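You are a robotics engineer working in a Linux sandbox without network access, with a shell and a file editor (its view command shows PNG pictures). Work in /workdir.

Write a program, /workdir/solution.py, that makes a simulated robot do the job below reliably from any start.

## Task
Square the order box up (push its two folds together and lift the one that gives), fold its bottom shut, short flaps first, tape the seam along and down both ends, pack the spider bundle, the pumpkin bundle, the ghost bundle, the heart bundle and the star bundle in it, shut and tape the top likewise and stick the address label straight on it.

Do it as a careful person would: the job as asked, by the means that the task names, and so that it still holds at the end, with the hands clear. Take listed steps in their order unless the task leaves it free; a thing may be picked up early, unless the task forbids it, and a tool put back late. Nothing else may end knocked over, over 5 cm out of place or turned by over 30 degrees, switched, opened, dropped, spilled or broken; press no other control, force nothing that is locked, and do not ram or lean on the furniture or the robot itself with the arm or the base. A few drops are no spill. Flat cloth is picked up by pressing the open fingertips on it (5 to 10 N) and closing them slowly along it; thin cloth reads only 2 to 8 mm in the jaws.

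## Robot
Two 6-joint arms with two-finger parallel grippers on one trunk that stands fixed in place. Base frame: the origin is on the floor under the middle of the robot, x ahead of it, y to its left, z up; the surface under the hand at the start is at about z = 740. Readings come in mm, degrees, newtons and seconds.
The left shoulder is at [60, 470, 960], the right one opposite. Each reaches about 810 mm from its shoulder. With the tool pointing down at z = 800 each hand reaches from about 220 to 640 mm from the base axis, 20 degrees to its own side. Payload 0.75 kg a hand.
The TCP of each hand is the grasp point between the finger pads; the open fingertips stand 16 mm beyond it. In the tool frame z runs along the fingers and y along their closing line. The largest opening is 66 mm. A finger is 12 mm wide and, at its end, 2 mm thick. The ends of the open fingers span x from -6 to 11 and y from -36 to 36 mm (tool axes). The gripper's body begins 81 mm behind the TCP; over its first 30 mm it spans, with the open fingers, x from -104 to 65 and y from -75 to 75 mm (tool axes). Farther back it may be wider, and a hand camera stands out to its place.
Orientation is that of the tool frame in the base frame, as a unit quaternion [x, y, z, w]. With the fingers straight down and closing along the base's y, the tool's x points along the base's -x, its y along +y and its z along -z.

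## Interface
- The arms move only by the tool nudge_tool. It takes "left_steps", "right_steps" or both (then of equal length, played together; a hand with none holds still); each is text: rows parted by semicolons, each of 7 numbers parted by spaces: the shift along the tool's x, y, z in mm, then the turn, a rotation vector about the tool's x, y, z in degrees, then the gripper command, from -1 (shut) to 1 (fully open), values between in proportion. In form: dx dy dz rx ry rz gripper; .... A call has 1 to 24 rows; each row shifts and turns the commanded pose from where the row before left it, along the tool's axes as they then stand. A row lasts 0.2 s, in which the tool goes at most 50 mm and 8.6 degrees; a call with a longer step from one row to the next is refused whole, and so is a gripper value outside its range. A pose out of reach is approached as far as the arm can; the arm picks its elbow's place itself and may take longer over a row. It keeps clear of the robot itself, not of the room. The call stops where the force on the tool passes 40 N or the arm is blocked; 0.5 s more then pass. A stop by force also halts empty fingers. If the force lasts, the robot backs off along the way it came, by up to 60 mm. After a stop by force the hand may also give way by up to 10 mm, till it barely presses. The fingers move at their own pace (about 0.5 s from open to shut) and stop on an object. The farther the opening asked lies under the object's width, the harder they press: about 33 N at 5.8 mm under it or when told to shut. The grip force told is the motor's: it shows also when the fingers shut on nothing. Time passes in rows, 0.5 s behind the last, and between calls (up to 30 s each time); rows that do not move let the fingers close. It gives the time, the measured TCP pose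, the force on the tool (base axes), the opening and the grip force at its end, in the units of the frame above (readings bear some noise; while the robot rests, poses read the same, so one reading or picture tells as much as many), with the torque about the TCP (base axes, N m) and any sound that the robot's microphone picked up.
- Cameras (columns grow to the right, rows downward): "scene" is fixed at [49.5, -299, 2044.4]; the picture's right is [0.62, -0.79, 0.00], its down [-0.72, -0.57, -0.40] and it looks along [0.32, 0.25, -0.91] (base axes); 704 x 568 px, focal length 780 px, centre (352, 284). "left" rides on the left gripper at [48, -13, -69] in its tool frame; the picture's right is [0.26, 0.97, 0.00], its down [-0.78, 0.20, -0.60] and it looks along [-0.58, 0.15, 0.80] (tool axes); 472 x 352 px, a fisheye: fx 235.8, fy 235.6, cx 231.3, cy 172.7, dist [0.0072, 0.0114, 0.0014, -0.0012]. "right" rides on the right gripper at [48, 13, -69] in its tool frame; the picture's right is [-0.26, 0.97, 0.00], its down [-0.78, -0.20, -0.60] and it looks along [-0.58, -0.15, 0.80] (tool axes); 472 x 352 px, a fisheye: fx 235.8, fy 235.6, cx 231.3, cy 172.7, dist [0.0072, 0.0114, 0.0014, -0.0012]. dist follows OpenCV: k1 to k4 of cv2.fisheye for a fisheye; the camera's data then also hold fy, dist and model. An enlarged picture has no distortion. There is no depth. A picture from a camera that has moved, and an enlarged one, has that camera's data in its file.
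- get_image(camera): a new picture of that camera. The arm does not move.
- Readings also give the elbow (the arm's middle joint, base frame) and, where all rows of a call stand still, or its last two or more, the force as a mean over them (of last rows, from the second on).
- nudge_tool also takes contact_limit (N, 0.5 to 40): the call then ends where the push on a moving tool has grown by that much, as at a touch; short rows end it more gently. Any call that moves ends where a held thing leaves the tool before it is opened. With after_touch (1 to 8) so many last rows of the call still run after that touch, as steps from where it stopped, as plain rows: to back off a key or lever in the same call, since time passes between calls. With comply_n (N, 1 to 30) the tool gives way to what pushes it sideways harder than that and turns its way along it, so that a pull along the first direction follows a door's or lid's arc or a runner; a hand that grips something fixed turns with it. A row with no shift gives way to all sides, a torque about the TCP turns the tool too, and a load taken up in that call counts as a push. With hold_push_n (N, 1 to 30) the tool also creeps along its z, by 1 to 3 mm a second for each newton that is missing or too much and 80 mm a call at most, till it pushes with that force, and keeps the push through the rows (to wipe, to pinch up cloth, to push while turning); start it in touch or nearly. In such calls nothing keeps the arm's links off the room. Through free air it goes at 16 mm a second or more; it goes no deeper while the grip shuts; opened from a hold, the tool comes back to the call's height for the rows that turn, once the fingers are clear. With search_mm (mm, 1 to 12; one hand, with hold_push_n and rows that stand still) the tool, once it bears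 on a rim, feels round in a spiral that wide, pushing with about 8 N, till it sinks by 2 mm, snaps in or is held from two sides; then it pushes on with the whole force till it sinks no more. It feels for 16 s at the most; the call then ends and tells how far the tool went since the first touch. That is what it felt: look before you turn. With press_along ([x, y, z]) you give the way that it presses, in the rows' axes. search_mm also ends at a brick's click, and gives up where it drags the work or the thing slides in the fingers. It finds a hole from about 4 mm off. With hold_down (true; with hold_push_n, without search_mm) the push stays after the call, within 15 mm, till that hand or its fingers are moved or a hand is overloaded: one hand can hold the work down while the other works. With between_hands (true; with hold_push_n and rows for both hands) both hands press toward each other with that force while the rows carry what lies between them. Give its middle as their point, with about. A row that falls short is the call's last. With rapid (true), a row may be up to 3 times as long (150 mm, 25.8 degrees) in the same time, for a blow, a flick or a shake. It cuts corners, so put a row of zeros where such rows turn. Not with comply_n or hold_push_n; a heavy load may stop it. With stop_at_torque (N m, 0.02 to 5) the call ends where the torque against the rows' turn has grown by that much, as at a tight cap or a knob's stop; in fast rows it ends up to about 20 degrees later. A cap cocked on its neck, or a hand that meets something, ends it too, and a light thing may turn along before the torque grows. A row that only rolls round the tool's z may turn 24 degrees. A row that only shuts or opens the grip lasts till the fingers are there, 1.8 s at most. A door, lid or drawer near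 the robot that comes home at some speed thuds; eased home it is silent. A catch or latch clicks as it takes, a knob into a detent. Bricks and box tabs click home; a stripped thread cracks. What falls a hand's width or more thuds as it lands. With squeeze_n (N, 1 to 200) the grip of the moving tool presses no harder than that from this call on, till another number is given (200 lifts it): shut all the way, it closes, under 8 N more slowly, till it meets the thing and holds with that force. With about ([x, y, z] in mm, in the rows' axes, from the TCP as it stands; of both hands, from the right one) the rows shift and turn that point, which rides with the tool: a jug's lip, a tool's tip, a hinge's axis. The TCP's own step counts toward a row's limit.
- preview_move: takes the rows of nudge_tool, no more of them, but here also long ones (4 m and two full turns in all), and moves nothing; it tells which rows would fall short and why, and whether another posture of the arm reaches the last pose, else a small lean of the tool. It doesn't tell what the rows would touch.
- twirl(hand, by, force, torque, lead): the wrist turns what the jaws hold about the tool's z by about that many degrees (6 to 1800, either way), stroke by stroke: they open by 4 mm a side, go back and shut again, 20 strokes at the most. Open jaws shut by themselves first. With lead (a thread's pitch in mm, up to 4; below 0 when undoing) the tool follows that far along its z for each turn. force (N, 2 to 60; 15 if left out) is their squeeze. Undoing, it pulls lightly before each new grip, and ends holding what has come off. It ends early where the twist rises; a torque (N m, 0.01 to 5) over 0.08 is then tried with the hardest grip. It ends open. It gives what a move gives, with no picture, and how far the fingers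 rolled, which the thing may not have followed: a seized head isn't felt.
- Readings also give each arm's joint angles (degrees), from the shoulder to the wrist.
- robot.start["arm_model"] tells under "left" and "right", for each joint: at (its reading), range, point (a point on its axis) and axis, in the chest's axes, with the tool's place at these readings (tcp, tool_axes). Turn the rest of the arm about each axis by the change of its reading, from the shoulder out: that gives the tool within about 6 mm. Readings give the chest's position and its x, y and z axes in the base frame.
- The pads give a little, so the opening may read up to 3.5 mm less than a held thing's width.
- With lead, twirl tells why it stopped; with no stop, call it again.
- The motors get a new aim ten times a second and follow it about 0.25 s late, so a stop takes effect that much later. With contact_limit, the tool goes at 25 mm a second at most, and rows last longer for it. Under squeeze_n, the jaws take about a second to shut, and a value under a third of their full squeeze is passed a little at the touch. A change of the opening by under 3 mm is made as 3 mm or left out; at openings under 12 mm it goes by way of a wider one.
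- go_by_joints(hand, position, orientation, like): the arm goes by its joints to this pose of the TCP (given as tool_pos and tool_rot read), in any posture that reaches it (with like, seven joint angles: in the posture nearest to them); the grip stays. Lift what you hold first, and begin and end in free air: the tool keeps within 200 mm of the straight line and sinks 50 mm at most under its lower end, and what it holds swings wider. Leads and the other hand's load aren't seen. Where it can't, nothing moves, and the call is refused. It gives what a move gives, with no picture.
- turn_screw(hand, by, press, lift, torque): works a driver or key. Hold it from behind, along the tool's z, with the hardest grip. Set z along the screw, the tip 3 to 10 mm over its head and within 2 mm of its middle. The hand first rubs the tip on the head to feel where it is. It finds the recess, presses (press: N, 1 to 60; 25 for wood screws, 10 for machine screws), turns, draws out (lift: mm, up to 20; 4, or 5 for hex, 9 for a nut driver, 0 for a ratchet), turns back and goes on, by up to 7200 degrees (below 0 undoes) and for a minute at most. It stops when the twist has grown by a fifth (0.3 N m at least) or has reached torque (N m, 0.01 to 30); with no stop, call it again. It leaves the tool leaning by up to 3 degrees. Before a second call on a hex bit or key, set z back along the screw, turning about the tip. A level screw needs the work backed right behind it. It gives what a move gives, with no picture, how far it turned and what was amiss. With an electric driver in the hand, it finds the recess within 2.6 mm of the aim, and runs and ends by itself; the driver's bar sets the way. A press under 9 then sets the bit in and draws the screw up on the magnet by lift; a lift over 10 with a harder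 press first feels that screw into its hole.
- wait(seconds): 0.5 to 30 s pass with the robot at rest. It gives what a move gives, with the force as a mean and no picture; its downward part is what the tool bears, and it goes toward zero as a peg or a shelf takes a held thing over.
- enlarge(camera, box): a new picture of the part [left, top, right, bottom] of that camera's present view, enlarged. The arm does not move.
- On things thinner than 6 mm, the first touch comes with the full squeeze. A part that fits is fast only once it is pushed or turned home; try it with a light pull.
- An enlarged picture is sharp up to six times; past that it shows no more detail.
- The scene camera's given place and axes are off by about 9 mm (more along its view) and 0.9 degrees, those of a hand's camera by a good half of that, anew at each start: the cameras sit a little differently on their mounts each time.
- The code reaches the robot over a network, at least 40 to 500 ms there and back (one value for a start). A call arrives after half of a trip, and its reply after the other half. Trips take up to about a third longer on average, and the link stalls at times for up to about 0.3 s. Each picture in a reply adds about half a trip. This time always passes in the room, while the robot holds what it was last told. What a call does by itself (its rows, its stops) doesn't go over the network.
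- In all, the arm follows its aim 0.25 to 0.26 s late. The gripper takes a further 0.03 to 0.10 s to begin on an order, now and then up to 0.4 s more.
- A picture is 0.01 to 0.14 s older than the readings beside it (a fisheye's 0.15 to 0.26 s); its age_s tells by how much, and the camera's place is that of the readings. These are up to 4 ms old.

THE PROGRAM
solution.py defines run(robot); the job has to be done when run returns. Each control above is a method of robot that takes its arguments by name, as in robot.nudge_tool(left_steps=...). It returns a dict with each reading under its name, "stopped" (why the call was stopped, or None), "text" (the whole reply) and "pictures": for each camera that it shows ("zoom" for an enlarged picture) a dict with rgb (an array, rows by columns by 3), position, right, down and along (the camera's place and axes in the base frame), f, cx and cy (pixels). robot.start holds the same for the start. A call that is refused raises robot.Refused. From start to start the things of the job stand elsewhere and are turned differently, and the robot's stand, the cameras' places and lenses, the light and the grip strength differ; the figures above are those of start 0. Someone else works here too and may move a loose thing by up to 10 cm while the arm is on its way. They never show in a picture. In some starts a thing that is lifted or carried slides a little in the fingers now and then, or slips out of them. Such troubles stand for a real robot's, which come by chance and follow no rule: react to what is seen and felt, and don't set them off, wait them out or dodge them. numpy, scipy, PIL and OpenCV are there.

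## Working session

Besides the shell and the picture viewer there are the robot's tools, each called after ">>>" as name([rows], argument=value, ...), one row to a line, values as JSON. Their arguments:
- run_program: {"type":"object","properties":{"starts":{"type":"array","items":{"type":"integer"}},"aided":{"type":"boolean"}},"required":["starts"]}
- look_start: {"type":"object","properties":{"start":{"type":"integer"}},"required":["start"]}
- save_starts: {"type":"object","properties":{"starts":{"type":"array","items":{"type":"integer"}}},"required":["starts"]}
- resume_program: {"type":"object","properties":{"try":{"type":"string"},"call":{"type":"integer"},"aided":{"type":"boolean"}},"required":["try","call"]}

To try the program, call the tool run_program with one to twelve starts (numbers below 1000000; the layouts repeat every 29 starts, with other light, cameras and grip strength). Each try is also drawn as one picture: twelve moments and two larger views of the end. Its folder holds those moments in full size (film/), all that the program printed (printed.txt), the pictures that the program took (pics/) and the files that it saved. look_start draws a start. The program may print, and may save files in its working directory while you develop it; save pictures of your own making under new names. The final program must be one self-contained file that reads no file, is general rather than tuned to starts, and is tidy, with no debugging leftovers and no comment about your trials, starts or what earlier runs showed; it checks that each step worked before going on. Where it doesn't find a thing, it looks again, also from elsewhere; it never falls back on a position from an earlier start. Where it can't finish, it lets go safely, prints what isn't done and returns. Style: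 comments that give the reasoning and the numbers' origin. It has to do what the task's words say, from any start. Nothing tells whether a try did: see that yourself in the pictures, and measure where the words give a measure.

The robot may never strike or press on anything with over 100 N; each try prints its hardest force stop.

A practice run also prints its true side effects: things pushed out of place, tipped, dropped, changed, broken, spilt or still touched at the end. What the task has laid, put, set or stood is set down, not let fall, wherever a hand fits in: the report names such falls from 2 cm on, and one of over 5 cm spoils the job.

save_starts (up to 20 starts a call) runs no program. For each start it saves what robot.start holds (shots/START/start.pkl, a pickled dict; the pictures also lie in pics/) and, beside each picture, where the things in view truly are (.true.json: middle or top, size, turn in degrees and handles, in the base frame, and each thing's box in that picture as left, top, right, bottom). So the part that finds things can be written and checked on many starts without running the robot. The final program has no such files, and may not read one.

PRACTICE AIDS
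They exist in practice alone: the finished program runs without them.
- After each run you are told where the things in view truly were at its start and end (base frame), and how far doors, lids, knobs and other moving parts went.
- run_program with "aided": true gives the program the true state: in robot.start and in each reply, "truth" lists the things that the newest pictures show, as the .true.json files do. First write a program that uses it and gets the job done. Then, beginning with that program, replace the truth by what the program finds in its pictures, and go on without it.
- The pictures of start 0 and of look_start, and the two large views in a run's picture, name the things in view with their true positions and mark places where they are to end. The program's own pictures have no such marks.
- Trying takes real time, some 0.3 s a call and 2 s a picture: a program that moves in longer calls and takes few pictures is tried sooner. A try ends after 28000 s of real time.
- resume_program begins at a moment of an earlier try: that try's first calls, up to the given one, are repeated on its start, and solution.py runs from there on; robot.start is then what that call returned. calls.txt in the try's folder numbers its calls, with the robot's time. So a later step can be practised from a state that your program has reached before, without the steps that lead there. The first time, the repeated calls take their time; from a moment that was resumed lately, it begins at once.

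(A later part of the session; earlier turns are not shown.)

```bash
cd /workdir && cat src/3_motion.py src/4_things.py
```

```text
# ---------------------------------------------------------------- moving

# The joints are soft. From comparing commands with readings: each stays behind its command by a dead band
# (degrees), sags under the arm's weight (degrees), and gives way to a load by its stiffness (N m / rad).
DEAD_BAND = np.array([0.13, 0.92, 0.5, 0.2, 0.2, 0.35])
SAG = np.array([0.0, 0.85, 0.3, 0.0, 0.1, 0.0])
STIFFNESS = np.array([150.0, 265.0, 170.0, 70.0, 40.0, 12.0])
# Corners of a finger (tool axes, from the tip of its pad), to tell where it shows in its own camera.
FINGER_HULL = np.array([[x, y, z] for z, xs, back in ((1, (-7, 7), 4), (-46, (-9, 24), 22), (-64, (-10, 31), 42), (-101, (-12, 42), 50))
                        for x in xs for y in (-1, back)], float)
# A hand camera's place, and the middle of what it sees past the fingers (tool axes, from the fingertips).
CAMERA = {hand: (np.array([48, -13 * side, -85]), unit([-0.4, 0.1 * side, 0.9])) for hand, side in SIDE.items()}


class Row(NamedTuple):
    """One step of an arm: the pose meant, its joint readings, the lead over friction, and the pose commanded."""
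    aim: Pose
    joints: np.ndarray
    lead: np.ndarray
    command: Pose


class Arm:
    def __init__(self, hand, rig, reply):
        self.hand, self.rig = hand, rig
        self.load = None            # balls round what it holds
        self.contact = ZERO         # where it pushes, in the tool's axes from the fingertips
        self.read(reply)
        self.restart(self.width)

    def read(self, reply):
        R = Rotation.from_quat(reply[self.hand + '_tool_rot']).as_matrix()
        q = np.delete(np.array(reply[self.hand + '_joint angles'], float), 2)
        # The pose is told more finely than the joints.
        fine = inverse(self.hand, Pose(reply[self.hand + '_tool_pos'] + TIP * R[:, 2], R))
        self.q = fine if fine is not None and np.abs(fine - q).max() < 0.3 else q
        self.width = reply[self.hand + '_width']
        self.force = np.array(reply[self.hand + '_wrist_force'], float)

    def restart(self, gap, sag=SAG):
        """Take the command, which is never told, to be what holds the arm where it is."""
        self.sag = SAG.copy()
        self.row = Row(self.pose.but(gap=gap), self.q, np.zeros(6), forward(self.hand, self.q - sag))

    @property
    def pose(self):
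        return self.rig.tool(self.hand, self.q)

    @property
    def aim(self):
        """The last pose asked for, by the newest estimate of the rig."""
        return self.rig.tool(self.hand, self.row.joints).but(gap=self.row.aim.gap, push=self.row.aim.push)

    def balls(self, q=None, gap=None):
        return balls(self.hand, (self.q if q is None else q) + self.rig.x[Rig.PART[self.hand][:6]],
                     self.row.aim.gap if gap is None else gap, self.load)

    def reaches(self, *poses, degrees=5):
        joints = [self.rig.joints(self.hand, pose) for pose in poses]
        return all(spare(q) > degrees for q in joints) and (np.abs(np.diff(joints, axis=0)) < 120).all()

    def row_to(self, aim, last, q=None):
        """Command beyond the aim by the dead band, against the sag, and by what the push will bend the arm."""
        q = self.rig.joints(self.hand, aim) if q is None else q
        if spare(q) < 1.5 or np.abs(q - last.joints).max() > 90:
            raise OutOfReach(f'the {self.hand} hand cannot get to {aim.p.round()}')
        lead = np.clip(last.lead + 8 * (q - last.joints), -DEAD_BAND, DEAD_BAND)
        _, _, p, R = links(self.hand, q + 0.01 * np.eye(7, 6))
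        point = p + R @ self.contact
        torque = (point[:6] - point[6]) @ aim.push / 1000 / math.radians(0.01)
        return Row(aim, q, lead, forward(self.hand, q + lead - self.sag + np.degrees(torque / STIFFNESS)))

    def learn(self):
        """After a move through free air, what is left between aim and reading is sag."""
        self.sag = self.sag + 0.8 * (self.q - self.row.joints)
        if np.abs(self.sag - SAG).max() > 3.5:
            self.restart(self.row.aim.gap)


class Stopped(Trouble):
    """The robot ended a call early, by force or because something left the fingers."""


class Motion:
    """Both arms, moved in true coordinates."""

    def __init__(self, robot, rig):
        self.robot, self.rig = robot, rig
        self.arm = {hand: Arm(hand, rig, robot.start) for hand in HANDS}
        self.overview = View('scene', robot.start['pictures']['scene'])
        self.sounds = []
        self.random = np.random.default_rng(0)

    def call(self, name, **arguments):
        reply = getattr(self.robot, name)(**arguments)
        if 'left_tool_pos' in reply:
            for arm in self.arm.values():
                arm.read(reply)
        self.sounds += re.findall(r'heard: (.*)', reply['text'])
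        return reply

    def go(self, mm=25, deg=6, rest=0, touching=False, **paths):
        """Move one hand or both in straight lines through a pose or a list of poses, by so many mm and degrees a row."""
        paths = {hand: [path] if isinstance(path, Pose) else path for hand, path in paths.items()}
        rows = {hand: [self.arm[hand].row._replace(aim=self.arm[hand].aim)] for hand in paths}
        for goals in zip(*paths.values()):
            starts = [rows[hand][-1].aim for hand in paths]
            # A push grows by 5 N a row at the most.
            n = max(max(a.steps_to(b, mm, deg), math.ceil(norm(b.push - a.push) / 5)) for a, b in zip(starts, goals))
            for hand, a, b in zip(paths, starts, goals):
                for k in range(1, n + 1):
                    rows[hand].append(self.arm[hand].row_to(a.toward(b, k / n), rows[hand][-1]))
        self.play({hand: path[1:] + path[-1:] * rest for hand, path in rows.items()}, touching)

    def play(self, paths, touching):
        """Send rows, split where a step would pass the robot's limits of 50 mm and 8.6 degrees."""
        steps, last = [], {hand: self.arm[hand].row for hand in paths}
        for rows in zip(*paths.values()):
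            n = max(last[hand].command.steps_to(row.command, 45, 8.4) for hand, row in zip(paths, rows))
            steps += [{hand: row._replace(command=last[hand].command.toward(row.command, k / n))
                       for hand, row in zip(paths, rows)} for k in range(1, n + 1)]
            last = steps[-1]
        for first in range(0, len(steps), 24):
            text = {hand: [] for hand in paths}
            for step in steps[first:first + 24]:
                for hand, row in step.items():
                    a, b = self.arm[hand].row.command, row.command
                    shift = a.R.T @ (b.p - a.p - TIP * (b.R[:, 2] - a.R[:, 2]))
                    grip = np.clip(2 * row.aim.gap / OPEN - 1, -1, 1)
                    text[hand].append(' '.join(f'{v:.3f}' for v in (*shift, *turn_of(a.R.T @ b.R), grip)))
                    self.arm[hand].row = row
            reply = self.call('nudge_tool', **{hand + '_steps': '; '.join(rows) for hand, rows in text.items()})
            if reply['stopped']:
                for hand in paths:
                    self.arm[hand].restart(self.arm[hand].row.aim.gap, sag=0)
                raise Stopped(reply['stopped'])
        if not touching:
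            for hand in paths:
                self.arm[hand].learn()

    def settle(self, *hands, mm=1.2):
        """Take up what the last move through free air has left over."""
        for _ in range(3):
            arms = [self.arm[hand] for hand in hands if norm(self.arm[hand].pose.p - self.arm[hand].aim.p) > mm]
            if not arms:
                return
            for arm in arms:
                arm.row = arm.row._replace(lead=np.clip(arm.row.lead + 8 * (arm.row.joints - arm.q), -DEAD_BAND, DEAD_BAND))
            self.go(**{arm.hand: arm.aim for arm in arms})

    def grip(self, **gaps):
        """Open or shut, and give the fingers their half second and the 0.4 s by which they may start late."""
        self.go(rest=3, touching=True, **{hand: self.arm[hand].aim.but(gap=gap) for hand, gap in gaps.items()})

    def clearance(self, hand, q, things, gap=None):
        """For each posture, the least gap from the arm to the things and to the other arm."""
        middles, radii = self.arm[hand].balls(q, gap)
        others, other_radii = self.arm['right' if hand == 'left' else 'left'].balls()
        between = (norm(middles[..., None, :] - others) - other_radii).min(-1) - 15
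        return (np.minimum(things.distance(middles[..., :-3, :]), between[..., :-3]) - radii[:-3]).min(-1)

    def route(self, hand, goal, things, gap):
        """Joint postures from here to the goal that keep clear of the things: straight, else by one or two random stops."""
        start = self.arm[hand].row.joints
        ends = self.clearance(hand, np.array([start, goal]), things, gap)

        def line(a, b):
            return np.linspace(a, b, int(np.abs((b - a) / [2, 2, 2.5, 4, 4, 5]).max()) + 2)[1:]

        def clear(path):
            # 25 mm are kept, but near the ends no more than these have.
            away = [np.abs((path - end) * [1, 1, 1, 0.4, 0.5, 0.2]).max(1) for end in (start, goal)]
            need = np.minimum(25, np.minimum(ends[0] - 3 + away[0], ends[1] - 3 + away[1]))
            return (self.clearance(hand, path, things, gap) > need).all()

        def by(*stops):
            points = [start, *stops, goal]
            return np.vstack([line(a, b) for a, b in zip(points, points[1:])])

        def stop(near, scale):
            raised = near + scale * (self.random.normal(size=6) * [15, 10, 12, 20, 15, 20] + [0, -12, -8, 0, 0, 0])
            return np.clip(raised, RANGE[:, 0] + 5, RANGE[:, 1] - 5)

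        if clear(by()):
            return by()
        for scale in (0.4, 0.7, 1.0, 1.5, 2.0):
            tries = [by(stop(start + (goal - start) * self.random.random(), scale)) for _ in range(25)]
            tries += [by(stop(start, scale), stop(goal, scale)) for _ in range(25)]
            for path in sorted(tries, key=len):
                if clear(path):
                    return path
        raise OutOfReach(f'the {hand} hand finds no free way')

    def travel(self, hand, pose, things, pace=2):
        """Go to a pose by the joints, round the things. The path has a posture every 2 degrees; pace of them make a row."""
        arm, goal = self.arm[hand], self.rig.joints(hand, pose)
        if spare(goal) < 2:
            raise OutOfReach(f'the {hand} hand cannot get to {pose.p.round()}')
        gap = arm.row.aim.gap if pose.gap is None else pose.gap
        rows = [arm.row]
        for q in self.route(hand, goal, things, max(gap, arm.row.aim.gap))[::-pace][::-1]:
            rows.append(arm.row_to(self.rig.tool(hand, q).but(gap=gap), rows[-1], q))
        self.play({hand: rows[1:] + rows[-1:]}, False)

    def vantage(self, hand, target, distance, things, wish=None, steep=40):
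        """A free pose whose camera looks down on the target, at least so steeply.

        Of many drawn by lot it takes the one nearest to the wished wrist angles, else to the present posture.
        """
        camera, sight = CAMERA[hand]
        found = []
        for R in Rotation.random(3000, random_state=1).as_matrix():
            if (R @ sight)[2] < -sin(steep) and R[2, 2] < -0.3:
                pose = Pose(target - R @ (camera + distance * sight), R, OPEN)
                q = self.rig.joints(hand, pose)
                if spare(q) > 8:
                    cost = norm((q - self.arm[hand].q) * [2, 2, 2, 1, 1, 0.6]) if wish is None else norm(q[3:] - wish)
                    found.append((cost, q, pose))
        for _, q, pose in sorted(found, key=lambda item: item[0]):
            if self.clearance(hand, q, things, OPEN) > 30:
                return pose
        raise OutOfReach(f'the {hand} hand finds no place to look at {target.round()} from')

    def view(self, camera, around=None):
        """A picture, with the robot's parts masked out. Around a point, the scene camera's is enlarged to 520 mm."""
        if camera == 'scene' and around is not None:
            whole = self.overview
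            middle = whole.pixels(around, self.rig.eye(whole))
            half = 260 * whole.focal[0] / norm(around - whole.told.p) * np.array([1, 0.81])
            middle = np.clip(middle, half, whole.free.shape[::-1] - half)
            reply = self.call('enlarge', camera=camera, box=[round(v) for v in (*(middle - half), *(middle + half))])
        else:
            reply = self.call('get_image', camera=camera)
        view = View(camera, next(iter(reply['pictures'].values())))
        if camera != 'scene':
            arm = self.arm[camera]
            view.joints, read = arm.q, forward(camera, arm.q)
            for side in (-1, 1):
                corners = (FINGER_HULL + [0, arm.width / 2, 0]) * [1, side, 1]
                edges = corners[:, None, None] + (corners[None, :, None] - corners[:, None, None]) * np.linspace(0, 1, 6)[:, None]
                view.hide(read.p + edges.reshape(-1, 3) @ read.R.T, 13)
            view.free[view.rays(np.stack(np.indices(view.free.shape)[::-1], axis=-1)) @ view.told.R[:, 2] < cos(58)] = 0
        view.eye = self.rig.eye(view)
        for hand, arm in self.arm.items():
            middles, radii = arm.balls()
            if hand != camera:
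                view.hide_balls(middles, radii + 14)
        return view


# ---------------------------------------------------------------- the things on the table

def block(low, high):
    low, high = np.array(low, float), np.array(high, float)
    return (low + high) / 2, np.eye(3), (high - low) / 2


def standing(x, y, size, turns=(0,)):
    """Cuboids on the table, about (x, y) in a thing's own axes. Several turned ones make a drum."""
    return [(np.array([x, y, TABLE + size[2] / 2]), spin(2, deg), np.array(size) / 2) for deg in turns]


# Sizes as measured in the pictures, each in the thing's own level axes.
FLAT_BOX = Solids.of(standing(HALF_WIDE, 0, (370, 240, 12)))
BOARD = Solids.of(standing(0, 0, (190, 280, 13)))
BUNDLE_ZONE = Solids.of(standing(0, 0, (160, 256, 44)))
# The gun lies on its side, x from the handle to the roller. It is placed by the middle of its handle.
HANDLE = Solids.of([block((-60, -11, TABLE + 14), (60, 11, TABLE + 44))])
HUB = Solids.of(standing(129, 25.5, (72, 30, 57), (0, 45, 90, 135)))
GUN = HANDLE.plus(Solids.of(standing(129, 25.5, (100, 42, 58), (0, 45, 90, 135)) + standing(205, -20, (85, 55, 58))
                            + standing(65, 15, (50, 50, 58))))
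ROLLER, ROLLER_RADIUS = np.array([235.0, -33.5, 0.0]), 12.0
# The label lies on its feeder, x along it from the end that overhangs.
LABEL_HEIGHT = TABLE + 75
LABEL = Solids.of([block((-50, -31, LABEL_HEIGHT - 0.4), (50, 31, LABEL_HEIGHT + 0.4))])
FEEDER = Solids.of(standing(33, 0, (118, 120, 75)))

PLATE = block((-300, -900, 0), (172, 900, 838))         # the robot's own
FAR_SIDE = block((650, -200, 0), (1500, 1200, 1010))    # where the instruction cards stand
# On long ways the arms also keep above all that lies on the table, which is under 80 mm high.
ROOM = Solids.of([PLATE, FAR_SIDE, block((172, -1200, 0), (1500, 1200, TABLE + 80))])


def find_flat_box(views):
    plan = Plan(views, [450, -150, TABLE + 8], (640, 900), 3)
    return plan.best_match(card_like(plan.rgb), FLAT_BOX, range(-177, 1, 3))


def find_board(views, box):
    plan = Plan(views, [470, 170, TABLE + 13], (560, 700), 3)
    image = np.where(box.distance(plan.points) < 12, 0, board_like(plan.rgb))
    return plan.best_match(image, BOARD, range(-180, 0, 3))


def find_gun(views):
    plan = Plan(views, [430, -450, TABLE + 48], (560, 640), 3)
    return plan.best_match(red_like(plan.rgb), HANDLE.plus(HUB), range(-90, 90, 3))


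def find_label(views):
    plan = Plan(views, [600, -330, LABEL_HEIGHT], (400, 560), 2)
    return plan.best_match(paper_like(plan.rgb), LABEL, range(-90, 90, 3))


def find_table_edge(views):
    """The x at which the table begins: the gap before it is darker all along."""
    plan = Plan(views, [240, 0, TABLE], (240, 1000), 3)
    shade = np.log(plan.rgb.mean(-1) + 8)
    steps = np.nan_to_num(np.clip(shade[:, 3:] - shade[:, :-3], -0.3, 0.3)).sum(0)
    return plan.point(np.flatnonzero(steps > 0.6 * steps.max())[-1] + 0.5, 0)[0]
```

```bash
cd /workdir && cat src/5_poses.py src/6_job.py
```

```text
# ---------------------------------------------------------------- where the hands go, in the box's own terms

class Site(NamedTuple):
    """A point of the box, with u along its long walls (to the robot's right) and e across (away from the robot)."""
    c: np.ndarray
    u: np.ndarray
    e: np.ndarray

    @staticmethod
    def of(place, z):
        return Site(np.array([*place[:2], z]), heading(place[2]), heading(place[2] + 90))

    def at(self, u, e, z):
        return self.c + u * self.u + e * self.e + z * Z


def at_folds(flat, out, up, push=0):
    """Shut fingertips at the two folds of the flat box. They lean outward, so that an edge of each, which the
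    fold can turn on, bears on it: flat pads would hold the fold shut."""
    return {'left': Pose(flat.at(-HALF_LONG - out, 0, up[0]), frame(leaning((-flat.u, 30)), y=-flat.u), 0, push * flat.u),
            'right': Pose(flat.at(HALF_LONG + 2 * HALF_WIDE + out, 0, up[1]), frame(leaning((flat.u, 26)), y=-flat.u), 0,
                          -push * flat.u)}


def at_rising_fold(flat, shear, push):
    """The right hand at the fold that rises, on its arc about the lower corner."""
    corner = flat.at(HALF_LONG + 2 * HALF_WIDE * cos(shear), 0, CARD + 2 * HALF_WIDE * sin(shear))
    return at_folds(flat, 0, (0, 0))['right'].but(p=corner, push=push)


def on_upper_flap(middle, rolled, depth, dip, slant):
    """Fingers over and under the lying tube's upper near flap, with the tube rolled by so much toward standing.
    They dip against the flap's plane, and come in at a slant within it."""
    roll = turn(-rolled * middle.u)
    way = turn(-dip * middle.u) @ (middle.e * cos(slant) - middle.u * sin(slant))
    spot = -(LONG_HINGE + FLAP - depth) * middle.e + (HALF_WIDE + CARD / 2) * Z
    return Pose(middle.c + roll @ spot, roll @ frame(way, y=turn(-dip * middle.u) @ Z))


def astride_short_flaps(top, angle, radius):
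    """Fingers on both sides of each short flap, both flaps leaning toward the left by that angle."""
    way = Z * cos(angle) - top.u * sin(angle)
    return {hand: Pose(top.at(-side * (HALF_LONG + CARD / 2), 0, 0) + radius * way, frame(-way, x=-top.e))
            for hand, side in SIDE.items()}


def on_short_flap(top, hand, angle, off=0):
    """A shut fingertip on the outside of a short flap, or so far off it. The hand leans away from the other one and
    toward the robot, which keeps its rail and second camera off the long flaps. The push is the crease's: it bends
    with 16 N mm a degree, and by 35 degrees it has begun to yield."""
    inward = top.u * SIDE[hand]
    radius = np.interp(angle, (60, 110), (50, 40))
    way, face = Z * cos(angle) + inward * sin(angle), Z * sin(angle) - inward * cos(angle)
    force = 0 if off else 16 * np.clip(angle - 35, 0, 0.28 * angle + 12) / radius
    return Pose(top.at(-SIDE[hand] * (HALF_LONG + CARD / 2), 28, 0) + radius * way + (5 + off) * face,
                frame(leaning((-inward, np.interp(angle, (0, 40), (35, 17))), (-top.e, 18)), x=-top.e), 0, -force * face)


def between_short_flaps(top, up, gap):
    """Fingers in the gap between the short flaps: opened there, their backs hold both flaps down."""
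    return Pose(top.at(0, 3, up), frame(-Z, x=-top.e), gap)


def on_long_flap(top, hand, angle, up=0, force=0):
    """A shut finger laid from outside over a long flap's edge: the far one for the left hand, the near one for the
    right. Pressed down, its sloping back sends the flap inward, and the push goes into the table instead of sliding
    the light box. As the flap sinks, the hand steepens and draws back to its tip."""
    side = SIDE[hand]
    slope, over = np.interp(angle, (30, 42, 65, 90), (10, 15, 28, 45)), np.interp(angle, (42, 65, 80, 90), (22, 16, 10, 0))
    along, slant = (-92, 32) if hand == 'left' else (30, 25)
    ahead = spin(2, slant) @ (-side * top.e)
    way, under = ahead * cos(slope) - Z * sin(slope), -ahead * sin(slope) - Z * cos(slope)
    edge = top.at(along, side * (HALF_WIDE + CARD / 2 - FLAP * sin(angle)), CARD + FLAP * cos(angle) + up)
    return Pose(edge + over * way - (2 + 0.44 * over) * under, frame(way, x=side * np.cross(ahead, Z)), 0, -force * Z)


def across_seam(top, up, force=0):
    """The open left fingers on both long flaps, leaning back so that the gun can come near."""
    return Pose(top.at(-20, 0, 8 + up), frame(leaning((-top.u, 42)), x=-Z), OPEN, -force * Z)


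# Lifted, the gun swings in the fingers until its handle lies against the hand, 47.5 degrees from level.
HANG = 47.5
GRIP_ALONG, GRIP_DEPTH = 32.0, 8.0 + TIP
GUN_AXES = np.array([[cos(HANG), 0, sin(HANG)], [0, -1, 0], [sin(HANG), 0, -cos(HANG)]]).T      # in the tool's axes
GUN_SPOT = np.array([0, -6, -28 - TIP])                                                           # the handle's middle


def with_roller(top, spot, roller, back=8, push=ZERO):
    """The tool's pose that has the roller at a spot; the handle stands up from it, leaning back by so much."""
    gun = np.column_stack([top.u * sin(back) - Z * cos(back), top.u * cos(back) + Z * sin(back), -top.e])
    R = gun @ GUN_AXES.T
    return Pose(spot - R @ roller, R, 0, push)


# ---------------------------------------------------------------- the job

def both(poses):
    """A list of poses for both hands, as a path for each."""
    return {hand: [pair[hand] for pair in poses] for hand in HANDS}


def carried(pose, old, new):
    """Where a pose gets to when what it belongs to slides from one place (x, y, yaw) to another."""
    R = spin(2, new[2] - old[2])
    return pose.but(p=R @ (pose.p - [*old[:2], 0]) + [*new[:2], 0], R=R @ pose.R)


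def rim(place, u, e, z=TABLE + 5):
    """Points along a rectangle that spans these ranges of u and e."""
    site, t = Site.of(place, z), np.linspace(0, 1, 11)[:, None]
    corners = [site.at(a, b, 0) for a, b in zip(np.repeat(u, 2), (*e, *e[::-1]))]
    return np.vstack([a + (b - a) * t for a, b in zip(corners, corners[1:] + corners[:1])])


class Job(Motion):
    def __init__(self, robot):
        super().__init__(robot, Rig())
        self.box = Box()
        self.board = self.gun = self.label = self.table_edge = self.stand = None

    # ------------------------------------------------------------ looking

    @property
    def place(self):
        return self.rig.x[Rig.PART['box']]

    @place.setter
    def place(self, place):
        self.rig.x[Rig.PART['box']] = place

    @property
    def top(self):
        return Site.of(self.place, self.box.middle(self.place)[2] + SHORT_HINGE)

    def things(self):
        return ROOM.plus(self.box.panels(self.place))

    def neighbours(self):
        near = Solids.of([PLATE, FAR_SIDE])
        for solids, place in ((BOARD.plus(BUNDLE_ZONE), self.board), (GUN, self.gun), (FEEDER.plus(LABEL), self.label)):
            near = near.plus(at_place(solids, place))
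        return near

    def to(self, **poses):
        for hand, pose in poses.items():
            self.travel(hand, pose, self.things())

    def park(self, *hands):
        """Out to the sides, where the arms hide least from the scene camera."""
        self.to(**{hand: Pose(np.array([270, 660 * SIDE[hand], 1000]), frame(-Z, y=Y), OPEN) for hand in hands})

    def look_from(self, hand, target, distance, **wishes):
        self.to(**{hand: self.vantage(hand, target, distance, self.things(), **wishes)})
        return self.view(hand)

    def look(self, *cameras, **doubts):
        """Fit the box in pictures from these cameras; tells whether it was found."""
        views = [self.view(camera, self.box.middle(self.place)) for camera in cameras]
        return fit_box(self.rig, self.box, views, **doubts).good

    def see(self, *cameras, **doubts):
        if not self.look(*cameras, **doubts):
            raise Trouble('the box does not look as it should')

    def survey(self):
        self.place = 450, -100, -90
        self.park(*HANDS)
        overview = self.view('scene')
        self.place, score = find_flat_box([overview])
        self.look('scene', shear=0.1, flaps=0.3, tilt=0.2)
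        views = self.views = {'scene': [overview]}
        for hand in HANDS:
            views[hand] = [self.look_from(hand, self.box.middle(self.place), distance, wish=wish) for wish, distance in (
                ((50, 60, 90), 420), ((-40, 40, -80), 330), ((0, 90, 0), 380), ((-60, 80, 40), 330))]
            target = np.array([440, 190, 770] if hand == 'left' else [470, -420, 780])
            views[hand].append(self.look_from(hand, target, 400, steep=65))
            self.rig.see_fingers(views[hand])
            for view in views[hand][:4]:
                view.eye = self.rig.eye(view)
                fit_box(self.rig, self.box, [view], shear=0.1, flaps=0.3, tilt=0.2)
            if hand == 'left':
                self.park(hand)
        overview.eye, left, right = self.rig.eye(overview), views['left'][-1], views['right'][-1]
        left.eye, right.eye = self.rig.eye(left), self.rig.eye(right)
        self.table_edge = find_table_edge([overview])
        self.board, a = find_board([overview, left], at_place(FLAT_BOX, self.place))
        self.gun, b = find_gun([overview, right])
        self.label, c = find_label([overview, right])
        say('edge', self.table_edge, 'board', self.board, 'gun', self.gun, 'label', self.label, 'scores', np.array([score, a, b, c]) * 100)

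    # ------------------------------------------------------------ choosing places

    def ease(self, poses, things=None):
        """How well the hands do at these (hand, pose): degrees to spare in the joints, or mm to the things if fewer."""
        worst = math.inf
        for hand, pose in poses:
            q = self.rig.joints(hand, pose)
            if q is None:
                return -50
            worst = min(worst, spare(q), q[2] - 22)      # the elbow is as good as straight at 22 degrees
            if things is not None:
                middles, radii = balls(hand, q + self.rig.x[Rig.PART[hand][:6]], pose.gap or 0)
                worst = min(worst, (things.distance(middles[:-7]) - radii[:-7]).min())
        return worst

    def choose_stand(self):
        """Where both hands reach all they need on the standing box, at both heights, clear of the neighbours."""
        near = self.neighbours()

        def score(place):
            room = min(near.distance(rim(place, (-114, 114), (-79, 79))).min() - 8, (place[0] - self.table_edge - 80) / 2)
            if room < -10:
                return room - 50
            high, low = Site.of(place, TABLE + 163.5), Site.of(place, TABLE + 91)
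            poses = [('right', on_upper_flap(Site.of(place, TABLE + 140), 90, -10, -8, 0)),
                     *astride_short_flaps(high, 15, 95).items()]
            for top, hand in itertools.product((high, low), HANDS):
                poses += [(hand, on_short_flap(top, hand, angle, off)) for angle, off in ((90, 0), (70, 30))]
                poses += [(hand, on_long_flap(top, hand, angle)) for angle in (0, 90)]
            return min(room, self.ease(poses))

        self.stand = np.array(max(itertools.product(range(320, 411, 15), range(-170, -69, 15), (-38, -45, -52)), key=score), float)
        say('stand', self.stand, score(self.stand))

    def flap_slant(self, place):
        """The slant at which the right hand best takes the lying tube by its flap, and how well it does."""
        middle, end = Site.of(place, TABLE + CARD + HALF_WIDE), Site.of(self.stand, TABLE + 140)
        near = self.neighbours()
        ease = {slant: self.ease([('right', pose) for pose in (
            on_upper_flap(middle, 0, -20, 12, slant), on_upper_flap(middle, 0, 30, 12, slant),
            on_upper_flap(end, 90, -10, -8, slant))], near) for slant in (0, 15, 30)}
        slant = max(ease, key=lambda slant: min(ease[slant], 8) - slant / 100)
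        return slant, ease[slant]

    # ------------------------------------------------------------ squaring

    def make_room(self):
        """Slide the flat box, under the right fingertips, to where the hands fit in at its folds."""
        near = self.neighbours()

        def room(place):
            return near.distance(rim(place, (-112, 262), (-122, 122))).min()

        def score(place):
            flat = Site.of(place, TABLE)
            # The left wall leans out over the neighbours while it is bent past square.
            least = min(room(place) - 4, near.distance(rim(place, (-185, -184), (-122, 122), TABLE + 45)).min() - 4,
                        (flat.at(75, 0, 0)[0] - self.table_edge - 100) / 2, 10)
            if least > -30:
                least = min(least, self.ease(at_folds(flat, 15, (3, 3)).items(), near))
            return min(least, self.flap_slant(place)[1]) if least > -15 else least

        for _ in range(3):
            old, now = self.place.copy(), score(self.place)
            middle = Site.of(old, 0).at(75, 0, 0)
            places = [np.array([*(middle + [dx, dy, 0] - 75 * heading(yaw))[:2], yaw])
                      for dx in range(-75, 76, 15) for dy in range(-60, 61, 15) for yaw in range(-126, -73, 6)] if now < 4 else []
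            worth = [score(place) - norm((place - old) * [1, 1, 2]) / 60 for place in places]
            ways = (np.linspace(old, places[k], 9) for k in np.argsort(worth)[::-1] if worth[k] > now + 2)
            way = next((way for way in ways if min(map(room, way)) > min(room(old) - 1, 3)), None)
            say('room', old, now, None if way is None else (way[-1], score(way[-1])))
            if way is None:
                return
            spot = Site.of(old, TABLE + 10).at(140, 0, 0)
            away = unit(level(spot - SHOULDER['right']))
            press = Pose(spot, frame(leaning((-away, 12)), x=-away), OPEN)
            self.to(right=press.moved(110 * Z))
            self.see('right', 'scene', moved=(6, 2), shear=0.1)
            press = carried(press, old, self.place)
            way = np.linspace(self.place, way[-1], 9)
            self.go(right=press.moved(15 * Z))
            self.go(mm=8, touching=True, right=[carried(press, way[0], place).but(push=-9 * Z) for place in way])
            self.place = way[-1]
            self.go(right=[self.arm['right'].aim.but(push=ZERO).moved(up * Z) for up in (5, 130)])
            self.see('right', 'scene', moved=(30, 12), shear=0.1)

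    def square_up(self):
        self.to(**at_folds(Site.of(self.place, TABLE), 15, (100, 100)))
        self.see('left', 'right', moved=(4, 1), shear=0.1)
        flat = Site.of(self.place, TABLE)
        self.go(**both([at_folds(flat, 15, (up, up)) for up in (80, 15)]))
        # The edges have to find the 3 mm seams between the layers, so the table's height is felt first.
        self.go(mm=5, touching=True, **{hand: pose.but(push=-8 * Z) for hand, pose in at_folds(flat, 15, (0, 0)).items()})
        table = np.array([self.arm[hand].pose.p[2] - TABLE for hand in HANDS])
        log('table', table)
        seams = table + (1.3, 6.5)
        self.go(mm=5, **at_folds(flat, 12, seams + 5))
        self.go(mm=4, **at_folds(flat, 7, seams))
        self.settle(*HANDS, mm=0.7)
        self.go(mm=3, touching=True, **both([at_folds(flat, 0, seams, 4), at_folds(flat, 0, seams, 28)]))
        self.go(mm=4, touching=True, **at_folds(flat, 0, seams + (0, 25), 28))
        self.box.shear = 13
        self.see('scene', moved=(25, 8), shear=8)
        if self.box.shear < 7:
            raise Trouble('the fold did not give')
        flat = Site.of(self.place, TABLE + table[1])
        stop = self.arm['left'].pose.but(push=5 * flat.u)
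        rising = [at_rising_fold(flat, shear, ZERO) for shear in range(20, 77, 7)]
        self.go(mm=7, touching=True, left=[stop] * len(rising), right=[pose.but(push=5 * unit(stop.p - pose.p)) for pose in rising])
        self.go(mm=7, touching=True, left=stop, right=at_rising_fold(flat, 79, -14 * Z - 3 * flat.u))
        peek()
        self.go(mm=12, touching=True, left=[stop.but(push=ZERO).moved(out * flat.u + up * Z) for out, up in ((-12, 8), (-50, 60), (-120, 130))],
                right=[at_rising_fold(flat, shear, -14 * Z - 3 * flat.u) for shear in (82, 88, 96)])
        peek()
        self.park('left')
        self.go(mm=7, touching=True, right=[at_rising_fold(flat, shear, -force * Z) for shear, force in ((105, 13), (115, 9), (125, 7), (135, 6), (144, 6))])
        peek()
        log('height', self.arm['right'].pose.p[2] - flat.c[2])
        self.go(mm=8, touching=True, right=[at_rising_fold(flat, shear, -2 * Z) for shear in range(135, 89, -9)])
        self.go(right=[self.arm['right'].aim.but(push=ZERO).moved(out * flat.u + up * Z) for out, up in ((5, 25), (60, 70))])
        self.box.shear = 90
        self.see('scene', 'right', moved=(60, 12), shear=8)

    def stand_up(self):
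        """Take the tube by its upper near flap and stand it on its far flaps, at the place where it is to be shut."""
        slant, _ = self.flap_slant(self.place)

        def lying():
            return Site.of(self.place, TABLE + CARD + HALF_WIDE)._replace(c=self.box.middle(self.place))

        def held(middle, depth):
            return on_upper_flap(middle, 0, depth, 12, slant).moved(HALF_WIDE * cos(self.box.shear) * middle.u)

        self.to(right=held(lying(), -35).moved(30 * Z).but(gap=54))
        self.see('right', 'scene', moved=(4, 1))
        self.go(right=held(lying(), -15).moved(6 * Z))
        self.go(mm=10, right=held(lying(), 30))
        self.grip(right=0)
        old, middle, path = self.place.copy(), lying(), []
        old[:2] = middle.c[:2]
        for t in np.linspace(0, 1, 10):
            site = Site.of(old + (self.stand - old) * t, TABLE + 120 * sin(90 * t) + 78.5 * cos(90 * t) + 40)
            path.append(on_upper_flap(site, 90 * t, 30, 12 - 20 * t, slant).moved(HALF_WIDE * cos(self.box.shear) * site.u))
        self.go(mm=12, deg=4, touching=True, right=path)
        peek()
        self.go(mm=5, touching=True, right=path[-1].moved(-40 * Z))
        peek()
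        self.grip(right=54)
        self.go(mm=12, right=path[-1].moved(20 * Z - 8 * site.e))
        self.box.lying, self.place = False, self.stand
        self.see('scene', 'right', moved=(40, 15), shear=8, flaps=5)

    # ------------------------------------------------------------ shutting

    def lock_square(self):
        """A short flap that leans in by 16 degrees keeps the tube square, but only a square tube lets it in.
        So both are gripped, which squares it, and the right one is bent in while the left hand makes way."""
        self.to(**{hand: pose.but(gap=50) for hand, pose in astride_short_flaps(self.top, 12, 115).items()})
        self.see('left', 'right', 'scene', moved=(4, 1), shear=3)
        top = self.top
        self.go(**astride_short_flaps(top, 8, 88))
        self.go(mm=12, **astride_short_flaps(top, 4, 50))
        self.grip(left=0, right=0)
        peek()
        self.go(deg=4, touching=True, **both([astride_short_flaps(top, angle, 50) for angle in (10, 20, 30, 42)]))
        peek()
        self.grip(left=OPEN, right=OPEN)
        self.go(**astride_short_flaps(top, 25, 115))
        self.box.shear, self.box.flaps = 89, np.array([0, 17, 0, -17.0])
        self.see('left', 'right', 'scene', moved=(20, 8), shear=3, flaps=(3, 8, 3, 8))

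    def fold_short_flaps(self, most=140):
        """Card springs back by some 55 degrees, so the flaps are pushed on into the box. Both go at once: one
        alone would slide the box."""
        begin = dict(zip(HANDS, self.box.flaps[[3, 1]]))
        self.to(**{hand: on_short_flap(self.top, hand, begin[hand], 18).moved(45 * Z) for hand in HANDS})
        self.see('left', 'right', moved=(4, 1))
        top = self.top
        self.go(**{hand: on_short_flap(top, hand, begin[hand], 12) for hand in HANDS})
        path = [{hand: on_short_flap(top, hand, begin[hand] + (40 - begin[hand]) * t) for hand in HANDS} for t in (0, 0.25, 0.5, 0.75)]
        path += [{hand: on_short_flap(top, hand, angle) for hand in HANDS} for angle in range(40, most + 1, 10)]
        self.go(mm=6, touching=True, **both(path[:7]))
        peek()
        self.go(mm=6, touching=True, **both(path[7:]))
        peek()
        self.go(mm=8, touching=True, **both([{hand: on_short_flap(top, hand, angle, 1) for hand in HANDS} for angle in range(most - 10, 59, -10)]))
        self.go(**{hand: on_short_flap(top, hand, 50, 25).moved(40 * Z) for hand in HANDS})
        self.box.flaps = np.array([0, 76, 0, 76.0])
        self.see('left', 'right', 'scene', moved=(20, 8), flaps=(3, 6, 3, 6))

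    def fold_long_flaps(self):
        """The long flaps jam on short ones that stand up at all. So the right hand holds these down until the far
        flap lies over them, and then fetches the near one."""
        self.to(left=on_long_flap(self.top, 'left', 0, 50), right=between_short_flaps(self.top, 85, 33))
        self.see('left', 'right', 'scene', moved=(4, 1))
        top = self.top
        self.go(right=between_short_flaps(top, 60, 33))
        self.settle('right')
        self.go(mm=10, right=between_short_flaps(top, -3, 33))
        self.grip(right=OPEN)
        self.go(mm=5, touching=True, right=between_short_flaps(top, -17, OPEN))
        peek()
        self.go(left=on_long_flap(top, 'left', 0, 10))
        self.go(mm=5, touching=True, left=[on_long_flap(top, 'left', angle, force=force)
                                           for angle, force in ((3, 10), (10, 10), (20, 10), (30, 10), (42, 6))])
        peek()
        self.go(rest=2, touching=True, right=between_short_flaps(top, -10, 33))
        self.go(mm=15, right=between_short_flaps(top, 100, 33).moved(-13 * top.e))
        self.box.flaps = np.array([0, 88, 42, 88.0])
        self.to(right=on_long_flap(top, 'right', 0, 35))
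        self.go(right=on_long_flap(top, 'right', 0, 10))
        self.go(mm=5, touching=True, right=[on_long_flap(top, 'right', angle, force=10) for angle in (3, 10, 20, 30)])
        peek()
        self.go(mm=6, touching=True, **both([{hand: on_long_flap(top, hand, angle, force=5) for hand in HANDS} for angle in (50, 65, 80, 90)]))
        peek()
        self.go(mm=10, touching=True, **{hand: on_long_flap(top, hand, 80, 70) for hand in HANDS})
        self.box.flaps = np.array([45, 88, 45, 88.0])
        self.see('left', 'right', 'scene', moved=(20, 8), flaps=(10, 2, 10, 2))

    def steps(self):
        return [('find the things', self.survey), ('choose', self.choose_stand), ('room', self.make_room), ('square', self.square_up), ('stand', self.stand_up),
                ('lock', self.lock_square), ('short', self.fold_short_flaps), ('long', self.fold_long_flaps)]
```

```bash
cd /workdir && cat dev/hooks.py dev/off.py build.sh
```

```text
# ================================================================ development hooks
import pickle, glob, os, time, io, traceback
np.set_printoptions(precision=1, suppress=True, linewidth=220)
DEV = dict(stop=None, extra=None, overlay=False)
_G = globals()
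class _P(pickle.Pickler):
    def persistent_id(s, o): return o.__name__ if isinstance(o, type) and _G.get(o.__name__) is o and o.__module__ == Pose.__module__ else None
class _U(pickle.Unpickler):
    def persistent_load(s, n): return _G[n]
def dump(o, f):
    with open(f, 'wb') as h: _P(h).dump(o)
def undump(f): return _U(open(f, 'rb')).load()
def log(*a):
    with open('log.txt', 'a') as f: print(Spy.n, *a, file=f)
def say(*a):
    log(*a); print(Spy.n, *a)
class Spy:
    n = 0; truth = {}; last = None
    def __init__(s, robot):
        s.robot, s.start, s.Refused = robot, robot.start, robot.Refused
        s.take(robot.start)
    def take(s, r):
        if r.get('truth'): Spy.truth = {t['name']: t for t in r['truth']}
        Spy.last = r
    def __getattr__(s, name):
        def call(**kw):
            r = getattr(s.robot, name)(**kw); Spy.n += 1; s.take(r)
            for line in r['text'].split('\n'):
                if re.search(r'heard|short|stopped:|blocked|reach', line) and not line.startswith('stops so'): log('  !!', line[:200])
            if r['stopped']: log('  STOP', r['stopped'][:150])
            return r
        return call
def true_box():
    T = Spy.truth; A, B = [], []
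    ang = ' '.join('%s=%.0f' % (''.join(w[0] for w in n.split()[2:3 if 'wall' in n else 4]), t['now']) for n, t in sorted(T.items()) if n.startswith('order box') and 'now' in t)
    if 'order box' not in T: return ang
    t = T['order box']
    return 'front %s yaw %s tilt %s %s' % (np.array(t['centre']), t['yaw'], t['tilt'], ang)
def overlay(view, solids, name):
    im = np.clip(view.rgb, 0, 255).astype(np.uint8); im[view.free < 1, 2] //= 2
    line = outline_of(solids, view, view.eye, 5)
    for p in line.pixel: cv2.circle(im, tuple(p.round().astype(int)), 1, (0, 255, 0), -1)
    cv2.imwrite(name, im[..., ::-1])
_fit_box = fit_box
def fit_box(rig, box, views, *a, **kw):
    f = _fit_box(rig, box, views, *a, **kw); place = rig.x[42:]
    log('  fit', '+'.join(v.camera[0] for v in views), 'ok ' if f.good else 'BAD', f.points, '%.2f s%.0f' % (f.share, f.surprise), place, 'shear %.0f' % box.shear, box.flaps.round(),
        '| wall', box.panels(place).middle[0], '| true', true_box())
    for v in views: overlay(v, box.panels(place), 'fit_%03d_%s.jpg' % (Spy.n, v.camera[0]))
    return f
_play = Motion.play
def play(self, paths, touching):
    try: _play(self, paths, touching)
    finally:
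        fr = [f.name for f in traceback.extract_stack() if f.name not in ('go', 'play', 'run', '<module>')][-2:]
        log('/'.join(fr), ' | '.join('%s %s err %s F %s w %.0f q %s' % (h[0], a.pose.p.round().astype(int), a.pose.p - a.aim.p, a.force.round().astype(int), a.width, a.q.round().astype(int)) for h, a in self.arm.items() if h in paths))
Motion.play = play
def save(job, k):
    r = job.call('wait', seconds=0.5) if 'left_tool_pos' not in Spy.last else Spy.last
    dump(({n: v for n, v in vars(job).items() if n != 'robot'}, k, Spy.n, r['right_tool_pos']), 'state_%d_%.1f.pkl' % (Spy.n, r['time']))
def run(robot):
    spy, k = Spy(robot), 0
    if robot.start.get('time', 1) > 0.01:
        for f in sorted(glob.glob('/workdir/runs/*/state_*_%.1f.pkl' % robot.start['time']), reverse=True):
            state, k, Spy.n, p = undump(f)
            if norm(np.array(p) - robot.start['right_tool_pos']) < 0.5: break
        else: raise SystemExit('no state')
        job = Job.__new__(Job); vars(job).update(state, robot=spy); say('resumed', f)
    else:
        job = Job(spy)
    _G['JOB'] = job; marks = []
    for k, (name, step) in list(enumerate(job.steps()))[k:]:
        log('=====', k, name); t = time.time()
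        try: step()
        except Exception as e:
            say('FAILED', name, repr(e), [(f.name, f.lineno) for f in traceback.extract_tb(e.__traceback__)][-4:]); break
        save(job, k + 1); marks.append('%d@%d' % (k + 1, Spy.n))
        if k == DEV['stop']: break
    else: marks.append('DONE')
    if DEV['extra']: DEV['extra'](job)
    print(' '.join(marks))
def peek(tag=''):
    """truth only: a scene picture whose truth is logged"""
    if 'truth' in Spy.last:
        JOB.call('get_image', camera='scene'); log('  peek', tag, true_box())
"""offline helpers: load the src modules into this namespace"""
import glob, pickle, sys, time
for f in sorted(glob.glob('/workdir/src/*.py')): exec(compile(open(f).read(), f, 'exec'))
np.set_printoptions(precision=1, suppress=True, linewidth=200)
import json
_G=globals()
class _U(pickle.Unpickler):
    def persistent_load(s,n): return _G[n]
def state(f):
    job=Job.__new__(Job); vars(job).update(_U(open(glob.glob(f)[0],'rb')).load()[0]); return job
def show(plan,gamma=0.7): return (255*np.clip(np.nan_to_num(plan.rgb)/255,0,1)**gamma).astype(np.uint8)
def write(ims,cols,name='v/a.png'):
    h=max(i.shape[0] for i in ims); w=max(i.shape[1] for i in ims); ims=[np.pad(i,((0,h-i.shape[0]),(0,w-i.shape[1]),(0,0))) for i in ims]
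    while len(ims)%cols: ims.append(ims[0]*0)
    cv2.imwrite('/workdir/'+name,np.vstack([np.hstack(ims[i:i+cols]) for i in range(0,len(ims),cols)])[...,::-1])
def shot(st):
    S=pickle.load(open(f'/workdir/shots/{st}/start.pkl','rb')); T={}
    for c in ('scene','left','right'): T.update({t['name']:t for t in json.load(open(f'/workdir/shots/{st}/pics/000_{c}.true.json'))['things']})
    class R:
        start=S
        def get_image(s,camera): return dict(S,text='',pictures={camera:S['pictures'][camera]})
    return Job(R()),T
#!/bin/sh
# ./build.sh [extra dev files]: src + dev hooks -> solution.py ;  ./build.sh final: src alone
cd /workdir
if [ "$1" = final ]; then cat src/*.py > solution.py; else cat src/*.py dev/hooks.py "$@" > solution.py; fi
python3 -m py_compile solution.py
```

```bash
cd /workdir && ls runs/041_start12 runs/041_start12/film; cat runs/041_start12/calls.txt | sed -n 55,72p | cut -c1-200; ls dev; cat dev/e9.py 2>/dev/null | head -0; cat mont.py
```

```text
runs/041_start12:
calls.txt
film
film.png
fit_005_s.jpg
fit_016_l.jpg
fit_029_r.jpg
fit_033_r.jpg
fit_033_s.jpg
fit_038_r.jpg
fit_038_s.jpg
fit_041_r.jpg
fit_041_s.jpg
fit_046_r.jpg
fit_046_s.jpg
fit_049_r.jpg
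fit_049_s.jpg
fit_054_r.jpg
fit_054_s.jpg
fit_059_l.jpg
fit_059_r.jpg
fit_069_s.jpg
log.txt
pics
printed.txt
solution.py
state_30_71.6.pkl
state_55_106.1.pkl

runs/041_start12/film:
00_0s.png
01_11s.png
02_18s.png
03_32s.png
04_44s.png
05_55s.png
06_63s.png
07_77s.png
08_88s.png
09_102s.png
10_118s.png
11_127s.png
55 106.1 s wait
56 111.3 s nudge_tool
57 114.3 s nudge_tool
58 114.4 s get_image
59 114.5 s get_image
60 116.4 s nudge_tool
61 117.8 s nudge_tool
62 119.0 s nudge_tool
63 120.0 s nudge_tool
64 120.8 s nudge_tool
65 121.6 s nudge_tool
66 122.4 s nudge_tool
67 124.8 s nudge_tool
68 126.8 s nudge_tool
69 126.9 s enlarge
an_ident.py
base.py
bot0.py
bot1.py
c1.py
cal.pkl
cal1.py
cal2.py
dry.py
e1.py
e2.py
e3.py
fit0.py
g1.py
g2.py
gun.py
hooks.py
o1.py
o2.py
o3.py
o4.py
o5.py
o6.py
o7.py
o8.py
o9.py
off.py
p1.py
reach.py
t1.py
t10.py
t11.py
t2.py
t3.py
t4.py
t5.py
t6.py
t7.py
t8.py
t9.py
tb.py
top.py
truecam.py
vis.py
import sys
from PIL import Image, ImageDraw
def mont(files,out,cols=3,scale=1.0,labels=None):
    ims=[Image.open(f).convert('RGB') for f in files]
    w=max(i.width for i in ims);h=max(i.height for i in ims)
    w=int(w*scale);h=int(h*scale)
    rows=(len(ims)+cols-1)//cols
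    M=Image.new('RGB',(w*cols,h*rows))
    d=ImageDraw.Draw(M)
    for k,i in enumerate(ims):
        i=i.resize((int(i.width*scale),int(i.height*scale)),Image.LANCZOS)
        M.paste(i,((k%cols)*w,(k//cols)*h))
        t=labels[k] if labels else '/'.join(files[k].split('/')[-3:])
        d.rectangle([(k%cols)*w,(k//cols)*h,(k%cols)*w+6*len(t)+4,(k//cols)*h+12],fill=(0,0,0))
        d.text(((k%cols)*w+2,(k//cols)*h),t,fill=(255,255,0))
    M.save(out)
if __name__=='__main__':
    mont(sys.argv[4:],sys.argv[1],int(sys.argv[2]),float(sys.argv[3]))
```

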